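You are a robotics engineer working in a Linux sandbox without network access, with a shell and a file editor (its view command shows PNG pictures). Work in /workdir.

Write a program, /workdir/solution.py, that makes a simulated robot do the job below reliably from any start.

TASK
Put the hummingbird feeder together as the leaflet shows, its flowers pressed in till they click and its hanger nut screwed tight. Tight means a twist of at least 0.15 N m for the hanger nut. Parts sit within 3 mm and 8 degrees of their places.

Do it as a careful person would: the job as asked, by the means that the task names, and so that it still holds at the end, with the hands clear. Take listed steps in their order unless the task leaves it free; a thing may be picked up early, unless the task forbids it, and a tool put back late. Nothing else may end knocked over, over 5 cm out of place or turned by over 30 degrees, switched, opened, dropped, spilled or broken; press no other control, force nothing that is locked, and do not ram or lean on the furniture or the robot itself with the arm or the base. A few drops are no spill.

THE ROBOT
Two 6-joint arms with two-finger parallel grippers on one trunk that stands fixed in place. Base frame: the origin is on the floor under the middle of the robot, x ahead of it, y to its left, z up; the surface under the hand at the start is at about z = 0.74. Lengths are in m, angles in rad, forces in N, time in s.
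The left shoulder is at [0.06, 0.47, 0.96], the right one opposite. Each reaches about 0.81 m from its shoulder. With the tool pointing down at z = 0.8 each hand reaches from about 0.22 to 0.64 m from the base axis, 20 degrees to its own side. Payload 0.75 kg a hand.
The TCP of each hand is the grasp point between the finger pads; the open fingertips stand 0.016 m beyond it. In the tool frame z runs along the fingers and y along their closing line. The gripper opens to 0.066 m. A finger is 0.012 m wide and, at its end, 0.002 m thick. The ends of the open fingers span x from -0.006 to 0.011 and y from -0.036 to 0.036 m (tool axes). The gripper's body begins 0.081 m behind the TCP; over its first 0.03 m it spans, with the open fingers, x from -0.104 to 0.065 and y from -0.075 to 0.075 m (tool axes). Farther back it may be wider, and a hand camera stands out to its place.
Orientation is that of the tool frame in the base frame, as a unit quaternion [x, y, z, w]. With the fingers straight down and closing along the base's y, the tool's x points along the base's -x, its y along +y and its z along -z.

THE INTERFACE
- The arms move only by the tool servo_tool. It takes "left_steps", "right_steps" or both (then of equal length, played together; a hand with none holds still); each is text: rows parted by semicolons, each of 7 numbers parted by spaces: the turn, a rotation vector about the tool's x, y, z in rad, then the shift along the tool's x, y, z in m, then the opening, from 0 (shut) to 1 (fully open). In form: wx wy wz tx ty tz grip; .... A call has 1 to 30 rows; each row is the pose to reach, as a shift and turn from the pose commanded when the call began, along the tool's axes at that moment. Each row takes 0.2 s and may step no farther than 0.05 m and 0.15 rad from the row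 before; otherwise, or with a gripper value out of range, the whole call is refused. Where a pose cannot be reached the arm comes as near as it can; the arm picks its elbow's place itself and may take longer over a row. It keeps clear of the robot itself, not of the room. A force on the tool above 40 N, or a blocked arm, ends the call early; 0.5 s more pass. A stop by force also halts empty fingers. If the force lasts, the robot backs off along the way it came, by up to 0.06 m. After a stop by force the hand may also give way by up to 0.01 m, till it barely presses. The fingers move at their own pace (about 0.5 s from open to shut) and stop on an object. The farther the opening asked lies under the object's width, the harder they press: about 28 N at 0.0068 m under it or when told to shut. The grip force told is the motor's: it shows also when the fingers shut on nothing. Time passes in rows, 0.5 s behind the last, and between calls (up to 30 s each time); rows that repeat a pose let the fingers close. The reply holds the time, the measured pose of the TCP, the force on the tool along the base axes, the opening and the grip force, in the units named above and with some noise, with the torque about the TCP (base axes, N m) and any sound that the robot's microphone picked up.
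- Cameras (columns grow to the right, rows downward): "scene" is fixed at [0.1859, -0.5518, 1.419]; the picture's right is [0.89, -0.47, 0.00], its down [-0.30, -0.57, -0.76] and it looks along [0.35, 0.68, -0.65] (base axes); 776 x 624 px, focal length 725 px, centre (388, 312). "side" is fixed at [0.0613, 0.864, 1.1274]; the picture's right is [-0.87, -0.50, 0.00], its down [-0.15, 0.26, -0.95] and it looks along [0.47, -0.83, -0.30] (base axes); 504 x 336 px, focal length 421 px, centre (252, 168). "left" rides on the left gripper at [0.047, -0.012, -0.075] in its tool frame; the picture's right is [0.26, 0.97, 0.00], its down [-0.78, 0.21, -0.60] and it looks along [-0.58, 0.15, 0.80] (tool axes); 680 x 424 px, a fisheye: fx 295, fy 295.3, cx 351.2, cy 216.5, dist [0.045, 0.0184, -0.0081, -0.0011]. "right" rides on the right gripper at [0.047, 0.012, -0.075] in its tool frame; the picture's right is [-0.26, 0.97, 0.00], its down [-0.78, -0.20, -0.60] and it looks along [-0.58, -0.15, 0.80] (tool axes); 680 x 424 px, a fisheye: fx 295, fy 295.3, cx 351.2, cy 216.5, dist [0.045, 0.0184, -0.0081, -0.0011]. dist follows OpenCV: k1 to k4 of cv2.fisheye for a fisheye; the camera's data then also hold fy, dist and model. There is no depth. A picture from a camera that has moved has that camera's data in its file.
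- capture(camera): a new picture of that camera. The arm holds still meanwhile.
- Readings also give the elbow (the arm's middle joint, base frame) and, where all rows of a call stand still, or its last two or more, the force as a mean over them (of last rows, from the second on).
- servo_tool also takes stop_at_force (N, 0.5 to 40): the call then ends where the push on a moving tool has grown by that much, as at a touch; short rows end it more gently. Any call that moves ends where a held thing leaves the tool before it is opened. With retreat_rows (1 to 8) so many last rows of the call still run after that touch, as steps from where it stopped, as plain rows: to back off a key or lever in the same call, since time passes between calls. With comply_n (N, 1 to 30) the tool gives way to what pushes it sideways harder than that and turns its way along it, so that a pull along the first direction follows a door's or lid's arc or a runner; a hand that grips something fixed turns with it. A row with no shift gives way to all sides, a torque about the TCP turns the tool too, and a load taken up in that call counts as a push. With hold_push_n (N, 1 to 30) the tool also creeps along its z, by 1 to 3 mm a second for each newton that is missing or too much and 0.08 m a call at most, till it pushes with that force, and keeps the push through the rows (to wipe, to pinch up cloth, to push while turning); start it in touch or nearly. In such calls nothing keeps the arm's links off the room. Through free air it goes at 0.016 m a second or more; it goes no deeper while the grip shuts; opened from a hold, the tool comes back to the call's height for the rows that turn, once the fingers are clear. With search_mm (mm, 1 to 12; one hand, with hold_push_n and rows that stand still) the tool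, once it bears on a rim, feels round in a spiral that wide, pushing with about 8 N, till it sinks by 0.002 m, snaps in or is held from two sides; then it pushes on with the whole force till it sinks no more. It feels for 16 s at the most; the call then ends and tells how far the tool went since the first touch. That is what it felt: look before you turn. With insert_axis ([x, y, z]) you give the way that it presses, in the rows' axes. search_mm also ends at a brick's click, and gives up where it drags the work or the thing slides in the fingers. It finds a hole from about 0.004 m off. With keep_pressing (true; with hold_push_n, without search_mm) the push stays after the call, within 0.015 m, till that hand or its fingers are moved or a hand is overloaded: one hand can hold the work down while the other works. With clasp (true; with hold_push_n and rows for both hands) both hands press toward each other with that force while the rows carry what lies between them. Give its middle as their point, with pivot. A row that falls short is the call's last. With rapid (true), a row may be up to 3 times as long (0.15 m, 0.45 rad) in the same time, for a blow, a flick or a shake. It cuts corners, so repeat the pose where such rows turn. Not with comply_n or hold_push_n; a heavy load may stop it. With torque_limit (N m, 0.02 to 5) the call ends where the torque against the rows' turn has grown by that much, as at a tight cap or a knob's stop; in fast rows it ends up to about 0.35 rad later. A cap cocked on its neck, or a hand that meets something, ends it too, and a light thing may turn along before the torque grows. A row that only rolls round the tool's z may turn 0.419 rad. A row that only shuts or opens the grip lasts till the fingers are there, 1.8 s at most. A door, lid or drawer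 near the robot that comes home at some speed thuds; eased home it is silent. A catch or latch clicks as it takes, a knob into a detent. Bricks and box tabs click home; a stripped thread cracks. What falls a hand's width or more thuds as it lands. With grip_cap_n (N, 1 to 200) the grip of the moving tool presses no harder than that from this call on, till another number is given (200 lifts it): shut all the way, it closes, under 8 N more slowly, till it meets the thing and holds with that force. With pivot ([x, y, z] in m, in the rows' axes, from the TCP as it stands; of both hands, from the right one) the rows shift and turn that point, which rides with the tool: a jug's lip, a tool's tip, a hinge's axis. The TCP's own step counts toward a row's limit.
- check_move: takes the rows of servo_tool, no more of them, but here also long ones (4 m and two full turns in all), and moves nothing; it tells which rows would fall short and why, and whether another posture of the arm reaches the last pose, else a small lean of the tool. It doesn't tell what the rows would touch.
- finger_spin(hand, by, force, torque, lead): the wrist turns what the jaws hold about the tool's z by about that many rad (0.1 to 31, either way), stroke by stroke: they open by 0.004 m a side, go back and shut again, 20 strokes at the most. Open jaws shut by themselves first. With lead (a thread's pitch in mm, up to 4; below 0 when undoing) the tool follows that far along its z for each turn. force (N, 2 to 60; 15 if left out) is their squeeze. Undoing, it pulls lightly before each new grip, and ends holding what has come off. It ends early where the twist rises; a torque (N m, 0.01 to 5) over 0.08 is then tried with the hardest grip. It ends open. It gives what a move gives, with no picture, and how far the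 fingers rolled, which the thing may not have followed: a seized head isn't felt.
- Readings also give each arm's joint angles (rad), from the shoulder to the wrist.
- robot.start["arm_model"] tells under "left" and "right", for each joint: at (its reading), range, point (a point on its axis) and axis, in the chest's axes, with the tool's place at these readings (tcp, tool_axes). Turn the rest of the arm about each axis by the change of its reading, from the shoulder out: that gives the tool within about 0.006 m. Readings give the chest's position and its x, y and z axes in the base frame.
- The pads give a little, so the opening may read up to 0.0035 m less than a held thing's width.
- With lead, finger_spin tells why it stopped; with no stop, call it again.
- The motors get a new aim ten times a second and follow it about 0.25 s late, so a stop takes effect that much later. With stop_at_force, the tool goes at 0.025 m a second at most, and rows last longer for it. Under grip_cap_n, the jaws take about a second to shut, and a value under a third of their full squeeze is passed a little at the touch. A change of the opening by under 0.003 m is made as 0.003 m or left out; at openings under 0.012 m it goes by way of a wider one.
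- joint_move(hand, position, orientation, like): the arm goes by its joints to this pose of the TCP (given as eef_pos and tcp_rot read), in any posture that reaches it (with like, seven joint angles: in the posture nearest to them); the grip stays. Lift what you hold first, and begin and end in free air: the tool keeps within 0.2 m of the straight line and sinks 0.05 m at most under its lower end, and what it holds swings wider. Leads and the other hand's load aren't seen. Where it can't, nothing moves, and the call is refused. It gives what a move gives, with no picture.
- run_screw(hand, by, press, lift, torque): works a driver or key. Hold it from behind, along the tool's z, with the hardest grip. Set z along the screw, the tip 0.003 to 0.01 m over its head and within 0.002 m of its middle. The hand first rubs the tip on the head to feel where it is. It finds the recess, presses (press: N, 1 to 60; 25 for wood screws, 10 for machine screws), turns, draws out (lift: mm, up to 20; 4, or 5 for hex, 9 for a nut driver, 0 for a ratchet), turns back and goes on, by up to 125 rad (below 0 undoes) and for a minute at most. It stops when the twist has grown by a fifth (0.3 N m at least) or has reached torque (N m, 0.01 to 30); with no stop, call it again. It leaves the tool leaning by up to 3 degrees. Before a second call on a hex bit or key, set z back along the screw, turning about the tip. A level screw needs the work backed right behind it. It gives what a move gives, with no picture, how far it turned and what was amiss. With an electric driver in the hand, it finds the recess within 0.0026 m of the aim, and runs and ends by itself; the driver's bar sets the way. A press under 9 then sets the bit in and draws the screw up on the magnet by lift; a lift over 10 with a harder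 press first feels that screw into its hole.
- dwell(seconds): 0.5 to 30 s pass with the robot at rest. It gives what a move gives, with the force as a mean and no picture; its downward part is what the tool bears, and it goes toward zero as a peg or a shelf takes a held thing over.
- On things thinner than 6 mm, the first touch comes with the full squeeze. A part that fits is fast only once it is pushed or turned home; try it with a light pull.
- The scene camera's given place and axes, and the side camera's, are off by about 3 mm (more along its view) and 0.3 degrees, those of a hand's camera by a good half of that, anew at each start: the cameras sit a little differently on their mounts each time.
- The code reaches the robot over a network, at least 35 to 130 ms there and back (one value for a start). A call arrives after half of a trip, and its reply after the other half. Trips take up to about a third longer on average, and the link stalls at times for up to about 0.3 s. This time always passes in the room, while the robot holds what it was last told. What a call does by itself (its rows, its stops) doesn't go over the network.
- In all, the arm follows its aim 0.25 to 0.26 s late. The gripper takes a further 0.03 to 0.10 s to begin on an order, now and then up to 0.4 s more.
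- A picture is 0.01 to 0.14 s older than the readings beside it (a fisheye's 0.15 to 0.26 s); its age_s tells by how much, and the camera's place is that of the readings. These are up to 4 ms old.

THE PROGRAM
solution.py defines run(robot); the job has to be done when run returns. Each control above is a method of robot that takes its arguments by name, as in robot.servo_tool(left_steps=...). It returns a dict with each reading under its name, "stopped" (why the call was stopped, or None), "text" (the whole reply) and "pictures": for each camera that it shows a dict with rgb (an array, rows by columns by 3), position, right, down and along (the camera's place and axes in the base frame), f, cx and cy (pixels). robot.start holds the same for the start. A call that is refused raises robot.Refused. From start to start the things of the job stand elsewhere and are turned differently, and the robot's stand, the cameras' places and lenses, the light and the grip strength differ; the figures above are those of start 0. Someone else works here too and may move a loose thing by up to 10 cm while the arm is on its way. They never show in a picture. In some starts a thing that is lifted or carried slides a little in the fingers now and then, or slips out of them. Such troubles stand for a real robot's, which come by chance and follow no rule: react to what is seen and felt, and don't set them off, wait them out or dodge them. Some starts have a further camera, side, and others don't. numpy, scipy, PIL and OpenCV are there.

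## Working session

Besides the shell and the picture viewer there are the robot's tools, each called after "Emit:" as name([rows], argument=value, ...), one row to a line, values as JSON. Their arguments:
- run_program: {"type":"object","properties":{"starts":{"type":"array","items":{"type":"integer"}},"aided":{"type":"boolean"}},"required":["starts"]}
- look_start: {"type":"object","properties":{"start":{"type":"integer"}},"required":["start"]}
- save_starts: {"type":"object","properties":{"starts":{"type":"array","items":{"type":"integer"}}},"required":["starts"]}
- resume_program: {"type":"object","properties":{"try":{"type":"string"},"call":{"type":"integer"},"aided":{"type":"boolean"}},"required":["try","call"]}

Start 0 reads:
clock: 0.0
left_eef_pos: [0.3366, 0.1067, 0.9847]
left_tcp_rot: [0.003, 1.0, 0.009, -0.007]
left_contact_force: [0.3, 0.0, 0.0]
left_torque: [0.02, 0.01, -0.01]
left_gripper_width: 0.0659
left_gripper_force: 0.0
left_joint angles: [0.92, 0.365, 0.0, 1.321, 0.0, 1.478, 0.915]
left_elbow: [0.159, 0.3399, 1.2189]
right_eef_pos: [0.3016, -0.1848, 1.1049]
right_tcp_rot: [-0.001, 1.0, -0.008, -0.006]
right_contact_force: [-0.1, 0.0, -0.9]
right_torque: [0.0, -0.02, 0.03]
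right_gripper_width: 0.0659
right_gripper_force: 0.0
right_joint angles: [0.869, 0.077, 0.0, 1.326, 0.0, 1.759, 0.864]
right_elbow: [0.113, -0.407, 1.2551]
chest position: [-0.0002, 0.0002, 0.9602]
chest axes: [[1.0, -0.0004, 0.0], [0.0004, 1.0, 0.0], [0.0, 0.0, 1.0]]
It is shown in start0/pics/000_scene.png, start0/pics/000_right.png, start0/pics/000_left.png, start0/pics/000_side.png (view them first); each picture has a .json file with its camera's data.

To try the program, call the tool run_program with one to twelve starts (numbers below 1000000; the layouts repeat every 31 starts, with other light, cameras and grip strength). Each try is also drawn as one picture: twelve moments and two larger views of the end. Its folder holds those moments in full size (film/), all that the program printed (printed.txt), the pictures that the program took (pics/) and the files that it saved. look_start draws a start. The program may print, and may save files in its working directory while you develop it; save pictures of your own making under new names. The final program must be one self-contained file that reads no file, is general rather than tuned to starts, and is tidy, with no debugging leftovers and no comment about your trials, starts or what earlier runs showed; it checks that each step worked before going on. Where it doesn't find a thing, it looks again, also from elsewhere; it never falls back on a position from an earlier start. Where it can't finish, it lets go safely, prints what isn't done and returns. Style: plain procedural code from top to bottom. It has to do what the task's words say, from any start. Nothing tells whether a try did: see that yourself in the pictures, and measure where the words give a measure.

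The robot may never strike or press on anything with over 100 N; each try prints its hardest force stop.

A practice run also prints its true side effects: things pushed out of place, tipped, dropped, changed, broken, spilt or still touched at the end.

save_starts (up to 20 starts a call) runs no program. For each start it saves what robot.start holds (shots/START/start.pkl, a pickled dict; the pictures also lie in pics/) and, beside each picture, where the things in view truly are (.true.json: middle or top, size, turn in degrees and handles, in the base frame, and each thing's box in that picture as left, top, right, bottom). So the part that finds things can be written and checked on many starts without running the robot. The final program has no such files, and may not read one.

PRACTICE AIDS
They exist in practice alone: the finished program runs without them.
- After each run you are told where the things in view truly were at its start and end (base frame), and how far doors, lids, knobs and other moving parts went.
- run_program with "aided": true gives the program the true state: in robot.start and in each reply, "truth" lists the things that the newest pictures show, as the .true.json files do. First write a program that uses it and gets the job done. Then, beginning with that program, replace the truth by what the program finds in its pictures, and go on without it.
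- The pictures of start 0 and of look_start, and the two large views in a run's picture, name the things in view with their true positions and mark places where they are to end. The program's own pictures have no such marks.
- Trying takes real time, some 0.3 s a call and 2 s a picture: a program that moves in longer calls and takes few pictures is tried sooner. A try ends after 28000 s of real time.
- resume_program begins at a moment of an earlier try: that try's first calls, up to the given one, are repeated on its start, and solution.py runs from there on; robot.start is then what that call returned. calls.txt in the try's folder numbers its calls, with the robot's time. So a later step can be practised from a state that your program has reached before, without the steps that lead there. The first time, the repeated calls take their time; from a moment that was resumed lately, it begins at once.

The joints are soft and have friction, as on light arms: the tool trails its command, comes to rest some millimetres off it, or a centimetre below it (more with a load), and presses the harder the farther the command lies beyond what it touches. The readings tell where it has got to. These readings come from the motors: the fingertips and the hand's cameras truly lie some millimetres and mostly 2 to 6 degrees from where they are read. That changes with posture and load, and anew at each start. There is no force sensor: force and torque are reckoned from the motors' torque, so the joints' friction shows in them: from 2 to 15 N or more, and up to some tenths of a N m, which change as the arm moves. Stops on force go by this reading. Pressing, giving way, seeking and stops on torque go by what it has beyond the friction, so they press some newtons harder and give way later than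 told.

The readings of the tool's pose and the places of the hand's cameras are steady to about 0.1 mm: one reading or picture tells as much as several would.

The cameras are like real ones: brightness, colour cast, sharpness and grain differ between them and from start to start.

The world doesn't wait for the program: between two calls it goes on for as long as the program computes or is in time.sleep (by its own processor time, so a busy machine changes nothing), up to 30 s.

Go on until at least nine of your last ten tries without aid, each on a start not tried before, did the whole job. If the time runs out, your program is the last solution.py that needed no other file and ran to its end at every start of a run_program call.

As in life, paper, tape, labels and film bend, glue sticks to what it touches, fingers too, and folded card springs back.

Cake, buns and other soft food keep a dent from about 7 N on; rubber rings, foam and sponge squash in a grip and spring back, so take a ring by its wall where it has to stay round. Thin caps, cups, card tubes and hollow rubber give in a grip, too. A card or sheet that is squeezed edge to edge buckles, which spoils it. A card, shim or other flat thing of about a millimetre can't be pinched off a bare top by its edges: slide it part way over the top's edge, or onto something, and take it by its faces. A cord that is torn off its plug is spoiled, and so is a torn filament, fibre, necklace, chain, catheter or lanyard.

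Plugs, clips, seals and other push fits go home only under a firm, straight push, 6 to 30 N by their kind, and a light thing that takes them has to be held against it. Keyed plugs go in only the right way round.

```bash
cd /workdir; ls -laR . | head -60; nproc; free -g; python3 -c "import numpy, scipy, cv2, PIL; print(numpy.__version__, scipy.__version__, cv2.__version__, PIL.__version__)"; python3 --version
```

```text
.:
total 16
drwxr-xr-x  4 agent agent 4096 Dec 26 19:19 .
drwxr-xr-x 22 root  root  4096 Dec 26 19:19 ..
drwxr-xr-x  2 agent agent 4096 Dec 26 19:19 pics
drwxr-xr-x  3 agent agent 4096 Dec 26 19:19 start0

./pics:
total 8
drwxr-xr-x 2 agent agent 4096 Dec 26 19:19 .
drwxr-xr-x 4 agent agent 4096 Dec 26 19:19 ..

./start0:
total 12
drwxr-xr-x 3 agent agent 4096 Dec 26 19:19 .
drwxr-xr-x 4 agent agent 4096 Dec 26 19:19 ..
drwxr-xr-x 2 agent agent 4096 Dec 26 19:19 pics

./start0/pics:
total 1684
drwxr-xr-x 2 agent agent   4096 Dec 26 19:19 .
drwxr-xr-x 3 agent agent   4096 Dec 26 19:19 ..
-rw-r--r-- 1 agent agent    272 Jan  1  1970 000_left.json
-rw-r--r-- 1 agent agent 330995 Jan  1  1970 000_left.png
-rw-r--r-- 1 agent agent    277 Jan  1  1970 000_right.json
-rw-r--r-- 1 agent agent 429837 Jan  1  1970 000_right.png
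-rw-r--r-- 1 agent agent    195 Jan  1  1970 000_scene.json
-rw-r--r-- 1 agent agent 632974 Jan  1  1970 000_scene.png
-rw-r--r-- 1 agent agent    198 Jan  1  1970 000_side.json
-rw-r--r-- 1 agent agent 302972 Jan  1  1970 000_side.png
2
               total        used        free      shared  buff/cache   available
Mem:               3           0           3           0           0           3
Swap:              0           0           0
2.3.5 1.16.1 4.12.0 12.3.0
Python 3.13.15
```

View /workdir/start0/pics/000_scene.png

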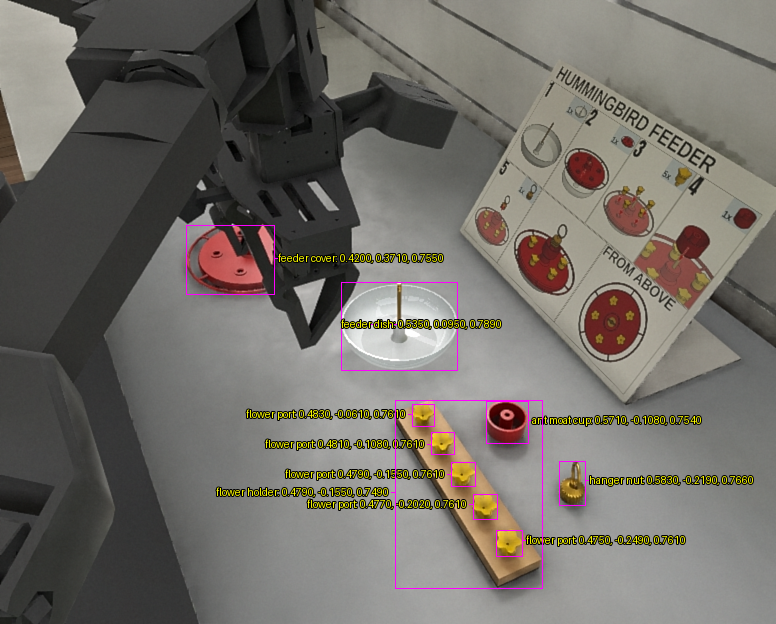

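View /workdir/start0/pics/000_right.png

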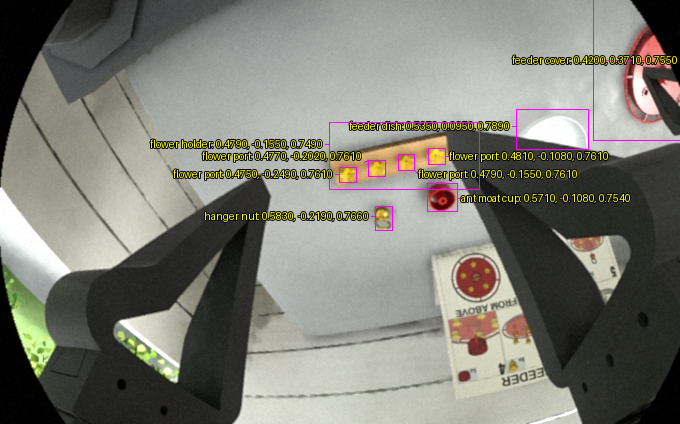

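View /workdir/start0/pics/000_left.png

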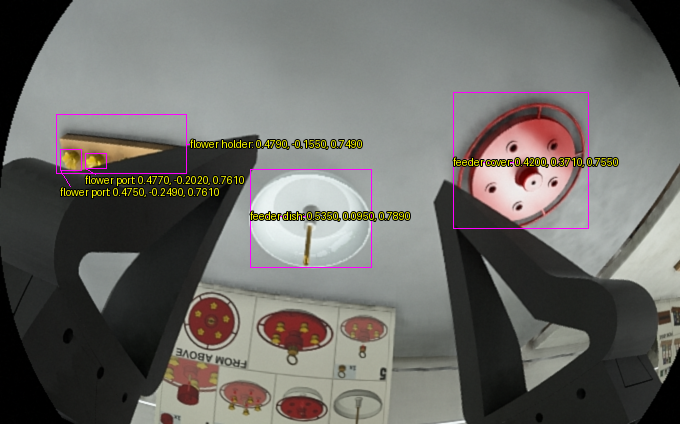

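View /workdir/start0/pics/000_side.png

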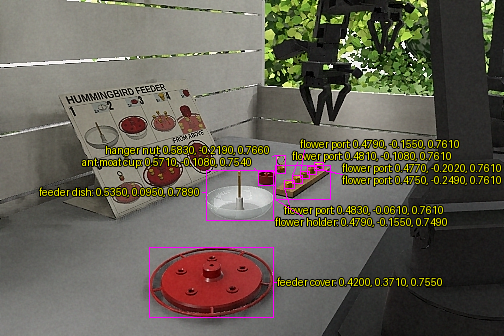

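Emit:
save_starts(starts=[0,1,2,3,4,5,6,7,8,9,10,11,12,13,14,15,16,17,18,19])

```text
shots/0: start.pkl, pics/000_scene.true.json, pics/000_right.true.json, pics/000_left.true.json, pics/000_side.true.json
shots/1: start.pkl, pics/000_scene.true.json, pics/000_right.true.json, pics/000_left.true.json, pics/000_side.true.json
shots/2: start.pkl, pics/000_scene.true.json, pics/000_right.true.json, pics/000_left.true.json, pics/000_side.true.json
shots/3: start.pkl, pics/000_scene.true.json, pics/000_right.true.json, pics/000_left.true.json, pics/000_side.true.json
shots/4: start.pkl, pics/000_scene.true.json, pics/000_right.true.json, pics/000_left.true.json, pics/000_side.true.json
shots/5: start.pkl, pics/000_scene.true.json, pics/000_right.true.json, pics/000_left.true.json, pics/000_side.true.json
shots/6: start.pkl, pics/000_scene.true.json, pics/000_right.true.json, pics/000_left.true.json, pics/000_side.true.json
shots/7: start.pkl, pics/000_scene.true.json, pics/000_right.true.json, pics/000_left.true.json, pics/000_side.true.json
shots/8: start.pkl, pics/000_scene.true.json, pics/000_right.true.json, pics/000_left.true.json, pics/000_side.true.json
shots/9: start.pkl, pics/000_scene.true.json, pics/000_right.true.json, pics/000_left.true.json, pics/000_side.true.json
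shots/10: start.pkl, pics/000_scene.true.json, pics/000_right.true.json, pics/000_left.true.json, pics/000_side.true.json
shots/11: start.pkl, pics/000_scene.true.json, pics/000_right.true.json, pics/000_left.true.json, pics/000_side.true.json
shots/12: start.pkl, pics/000_scene.true.json, pics/000_right.true.json, pics/000_left.true.json, pics/000_side.true.json
shots/13: start.pkl, pics/000_scene.true.json, pics/000_right.true.json, pics/000_left.true.json, pics/000_side.true.json
shots/14: start.pkl, pics/000_scene.true.json, pics/000_right.true.json, pics/000_left.true.json, pics/000_side.true.json
shots/15: start.pkl, pics/000_scene.true.json, pics/000_right.true.json, pics/000_left.true.json, pics/000_side.true.json
shots/16: start.pkl, pics/000_scene.true.json, pics/000_right.true.json, pics/000_left.true.json, pics/000_side.true.json
shots/17: start.pkl, pics/000_scene.true.json, pics/000_right.true.json, pics/000_left.true.json, pics/000_side.true.json
shots/18: start.pkl, pics/000_scene.true.json, pics/000_right.true.json, pics/000_left.true.json, pics/000_side.true.json
shots/19: start.pkl, pics/000_scene.true.json, pics/000_right.true.json, pics/000_left.true.json, pics/000_side.true.json
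```

```bash
cd /workdir; cat start0/pics/*.json; ls -R shots | head -40
```

```text
{"position": [0.2907, 0.0938, 1.0607], "right": [-0.2477, 0.9686, 0.0212], "down": [0.7856, 0.188, 0.5895], "along": [0.567, 0.1626, -0.8075], "f": 295.0, "cx": 351.2, "cy": 216.5, "fy": 295.3, "dist": [0.045, 0.0184, -0.0081, -0.0011], "model": "fisheye", "age_s": 0.211}{"position": [0.2555, -0.1721, 1.1818], "right": [0.2557, 0.9666, -0.0177], "down": [0.7832, -0.1964, 0.5899], "along": [0.5668, -0.1647, -0.8073], "f": 295.0, "cx": 351.2, "cy": 216.5, "fy": 295.3, "dist": [0.045, 0.0184, -0.0081, -0.0011], "model": "fisheye", "age_s": 0.251}{"position": [0.1859, -0.5518, 1.419], "right": [0.8852, -0.4652, 0.0], "down": [-0.3006, -0.572, -0.7632], "along": [0.355, 0.6756, -0.6462], "f": 725.1, "cx": 388.0, "cy": 312.0, "age_s": 0.09}{"position": [0.0613, 0.864, 1.1274], "right": [-0.8677, -0.4971, 0.0], "down": [-0.1482, 0.2587, -0.9545], "along": [0.4745, -0.8282, -0.2982], "f": 421.0, "cx": 252.0, "cy": 168.0, "age_s": 0.076}shots:
0
1
10
11
12
13
14
15
16
17
18
19
2
3
4
5
6
7
8
9

shots/0:
pics
start.pkl

shots/0/pics:
000_left.json
000_left.png
000_left.true.json
000_right.json
000_right.png
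000_right.true.json
000_scene.json
000_scene.png
000_scene.true.json
000_side.json
000_side.png
000_side.true.json
```

```bash
cd /workdir; cat shots/0/pics/000_scene.true.json; echo; python3 -c "
import pickle
s=pickle.load(open('shots/0/start.pkl','rb'))
for k,v in s.items():
    if k=='pictures':
        for c,p in v.items(): print(c,{a:(b if a!='rgb' else (b.shape,b.dtype)) for a,b in p.items()})
    else: print(k,repr(v))
"

```

```text
{"time_s": 0.0, "things": [{"name": "feeder dish", "centre": [0.535, 0.095, 0.789], "size": [0.157, 0.157, 0.098], "yaw": -121.0, "tilt": 0, "foot_top_z": [0.74, 0.838], "box": [341, 282, 457, 370]}, {"name": "feeder cover", "centre": [0.42, 0.371, 0.755], "size": [0.205, 0.205, 0.03], "yaw": -109.0, "tilt": 0, "foot_top_z": [0.74, 0.77], "box": [186, 225, 274, 294]}, {"name": "ant moat cup", "centre": [0.571, -0.108, 0.754], "size": [0.049, 0.049, 0.028], "yaw": -122.0, "tilt": 0, "foot_top_z": [0.74, 0.768], "box": [486, 401, 528, 443]}, {"name": "flower port", "centre": [0.483, -0.061, 0.761], "size": [0.025, 0.025, 0.024], "yaw": -92.0, "tilt": 0, "foot_top_z": [0.749, 0.773], "box": [412, 404, 434, 426]}, {"name": "flower port", "centre": [0.481, -0.108, 0.761], "size": [0.025, 0.025, 0.024], "yaw": -92.0, "tilt": 0, "foot_top_z": [0.749, 0.773], "box": [431, 432, 454, 454]}, {"name": "flower port", "centre": [0.479, -0.155, 0.761], "size": [0.025, 0.025, 0.024], "yaw": -92.0, "tilt": 0, "foot_top_z": [0.749, 0.773], "box": [451, 462, 475, 486]}, {"name": "flower port", "centre": [0.477, -0.202, 0.761], "size": [0.025, 0.025, 0.024], "yaw": -92.0, "tilt": 0, "foot_top_z": [0.749, 0.773], "box": [473, 494, 497, 519]}, {"name": "flower port", "centre": [0.475, -0.249, 0.761], "size": [0.025, 0.025, 0.024], "yaw": -92.0, "tilt":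 0, "foot_top_z": [0.749, 0.773], "box": [496, 530, 522, 556]}, {"name": "hanger nut", "centre": [0.583, -0.219, 0.766], "size": [0.032, 0.027, 0.053], "yaw": -119.0, "tilt": 0, "foot_top_z": [0.74, 0.793], "box": [559, 461, 585, 505]}, {"name": "flower holder", "centre": [0.479, -0.155, 0.749], "size": [0.238, 0.05, 0.018], "yaw": -92.0, "tilt": 0, "foot_top_z": [0.74, 0.758], "box": [395, 400, 542, 588]}]}
stopped None
text 'clock: 0.0\nleft_eef_pos: [0.3366, 0.1067, 0.9847]\nleft_tcp_rot: [0.003, 1.0, 0.009, -0.007]\nleft_contact_force: [0.3, 0.0, 0.0]\nleft_torque: [0.02, 0.01, -0.01]\nleft_gripper_width: 0.0659\nleft_gripper_force: 0.0\nleft_joint angles: [0.92, 0.365, 0.0, 1.321, 0.0, 1.478, 0.915]\nleft_elbow: [0.159, 0.3399, 1.2189]\nright_eef_pos: [0.3016, -0.1848, 1.1049]\nright_tcp_rot: [-0.001, 1.0, -0.008, -0.006]\nright_contact_force: [-0.1, 0.0, -0.9]\nright_torque: [0.0, -0.02, 0.03]\nright_gripper_width: 0.0659\nright_gripper_force: 0.0\nright_joint angles: [0.869, 0.077, 0.0, 1.326, 0.0, 1.759, 0.864]\nright_elbow: [0.113, -0.407, 1.2551]\nchest position: [-0.0002, 0.0002, 0.9602]\nchest axes: [[1.0, -0.0004, 0.0], [0.0004, 1.0, 0.0], [0.0, 0.0, 1.0]]'
clock 0.0
left_eef_pos [0.3366, 0.1067, 0.9847]
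left_tcp_rot [0.003, 1.0, 0.009, -0.007]
left_contact_force [0.3, 0.0, 0.0]
left_torque [0.02, 0.01, -0.01]
left_gripper_width 0.0659
left_gripper_force 0.0
left_joint angles [0.92, 0.365, 0.0, 1.321, 0.0, 1.478, 0.915]
left_elbow [0.159, 0.3399, 1.2189]
right_eef_pos [0.3016, -0.1848, 1.1049]
right_tcp_rot [-0.001, 1.0, -0.008, -0.006]
right_contact_force [-0.1, 0.0, -0.9]
right_torque [0.0, -0.02, 0.03]
right_gripper_width 0.0659
right_gripper_force 0.0
right_joint angles [0.869, 0.077, 0.0, 1.326, 0.0, 1.759, 0.864]
right_elbow [0.113, -0.407, 1.2551]
chest position [-0.0002, 0.0002, 0.9602]
chest axes [[1.0, -0.0004, 0.0], [0.0004, 1.0, 0.0], [0.0, 0.0, 1.0]]
scene {'position': array([ 0.1859, -0.5518,  1.419 ]), 'right': array([ 0.8852, -0.4652,  0.    ]), 'down': array([-0.3006, -0.572 , -0.7632]), 'along': array([ 0.355 ,  0.6756, -0.6462]), 'f': 725.1, 'cx': 388.0, 'cy': 312.0, 'age_s': 0.09, 'rgb': ((624, 776, 3), dtype('uint8'))}
right {'position': array([ 0.2555, -0.1721,  1.1818]), 'right': array([ 0.2557,  0.9666, -0.0177]), 'down': array([ 0.7832, -0.1964,  0.5899]), 'along': array([ 0.5668, -0.1647, -0.8073]), 'f': 295.0, 'cx': 351.2, 'cy': 216.5, 'fy': 295.3, 'dist': array([ 0.045 ,  0.0184, -0.0081, -0.0011]), 'model': 'fisheye', 'age_s': 0.251, 'rgb': ((424, 680, 3), dtype('uint8'))}
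left {'position': array([0.2907, 0.0938, 1.0607]), 'right': array([-0.2477,  0.9686,  0.0212]), 'down': array([0.7856, 0.188 , 0.5895]), 'along': array([ 0.567 ,  0.1626, -0.8075]), 'f': 295.0, 'cx': 351.2, 'cy': 216.5, 'fy': 295.3, 'dist': array([ 0.045 ,  0.0184, -0.0081, -0.0011]), 'model': 'fisheye', 'age_s': 0.211, 'rgb': ((424, 680, 3), dtype('uint8'))}
side {'position': array([0.0613, 0.864 , 1.1274]), 'right': array([-0.8677, -0.4971,  0.    ]), 'down': array([-0.1482,  0.2587, -0.9545]), 'along': array([ 0.4745, -0.8282, -0.2982]), 'f': 421.0, 'cx': 252.0, 'cy': 168.0, 'age_s': 0.076, 'rgb': ((336, 504, 3), dtype('uint8'))}
arm_model {'left': {'at': [0.91979, 0.3653, 0.0, 1.32069, 0.00087, 1.47777, 0.91385], 'range': [[-3.05433, 3.05433], [-1.81514, 1.22173], [0.0, 0.0], [0.03491, 3.10669], [-3.05433, 3.05433], [-1.8326, 2.19911], [-3.05433, 3.05433]], 'point': [[0.06, 0.47, -0.048], [0.06, 0.47, 0.0], [0.06, 0.47, 0.0], [0.1587, 0.3405, 0.2589], [0.279, 0.1824, 0.2359], [0.3392, 0.1034, 0.2244], [0.3378, 0.1052, 0.1197]], 'axis': [[0.0, 0.0, -1.0], [0.7955, 0.606, 0.0], [0.0, 0.0, 0.0], [0.7955, 0.606, 0.0], [-0.602, 0.7902, 0.115], [0.7954, 0.6061, -0.0008], [0.0141, -0.0172, 0.9998]], 'slides': [False, False, False, False, False, False, False], 'tcp': [0.3365, 0.1069, 0.0247], 'tool_axes': [[-0.9999, 0.005, 0.0134], [0.0053, 0.9998, 0.0171], [-0.0133, 0.0172, -0.9998]]}, 'right': {'at': [0.86848, 0.0761, 0.0, 1.32697, -0.00035, 1.75929, 0.86464], 'range': [[-3.05433, 3.05433], [-1.81514, 1.22173], [0.0, 0.0], [0.03491, 3.10669], [-3.05433, 3.05433], [-1.8326, 2.19911], [-3.05433, 3.05433]], 'point': [[0.06, -0.47, -0.0481], [0.06, -0.47, 0.0], [0.06, -0.47, 0.0], [0.1131, -0.4073, 0.2946], [0.2405, -0.2567, 0.328], [0.3042, -0.1815, 0.3447], [0.3028, -0.1832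, 0.24]], 'axis': [[0.0, 0.0, 1.0], [-0.7634, 0.646, 0.0], [0.0, 0.0, 0.0], [-0.7634, 0.646, 0.0], [0.6369, 0.7526, 0.1669], [-0.7633, 0.646, -0.0004], [-0.0131, -0.0162, -0.9998]], 'slides': [False, False, False, False, False, False, False], 'tcp': [0.3016, -0.1847, 0.145], 'tool_axes': [[-0.9999, -0.003, 0.0124], [-0.0032, 0.9999, -0.0161], [-0.0123, -0.0162, -0.9998]]}}
```

Emit:
save_starts(starts=[20,21,22,23,24,25,26,27,28,29,30])

```text
shots/20: start.pkl, pics/000_scene.true.json, pics/000_right.true.json, pics/000_left.true.json, pics/000_side.true.json
shots/21: start.pkl, pics/000_scene.true.json, pics/000_right.true.json, pics/000_left.true.json, pics/000_side.true.json
shots/22: start.pkl, pics/000_scene.true.json, pics/000_right.true.json, pics/000_left.true.json, pics/000_side.true.json
shots/23: start.pkl, pics/000_scene.true.json, pics/000_right.true.json, pics/000_left.true.json, pics/000_side.true.json
shots/24: start.pkl, pics/000_scene.true.json, pics/000_right.true.json, pics/000_left.true.json, pics/000_side.true.json
shots/25: start.pkl, pics/000_scene.true.json, pics/000_right.true.json, pics/000_left.true.json, pics/000_side.true.json
shots/26: start.pkl, pics/000_scene.true.json, pics/000_right.true.json, pics/000_left.true.json, pics/000_side.true.json
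shots/27: start.pkl, pics/000_scene.true.json, pics/000_right.true.json, pics/000_left.true.json, pics/000_side.true.json
shots/28: start.pkl, pics/000_scene.true.json, pics/000_right.true.json, pics/000_left.true.json, pics/000_side.true.json
shots/29: start.pkl, pics/000_scene.true.json, pics/000_right.true.json, pics/000_left.true.json, pics/000_side.true.json
shots/30: start.pkl, pics/000_scene.true.json, pics/000_right.true.json, pics/000_left.true.json, pics/000_side.true.json
```

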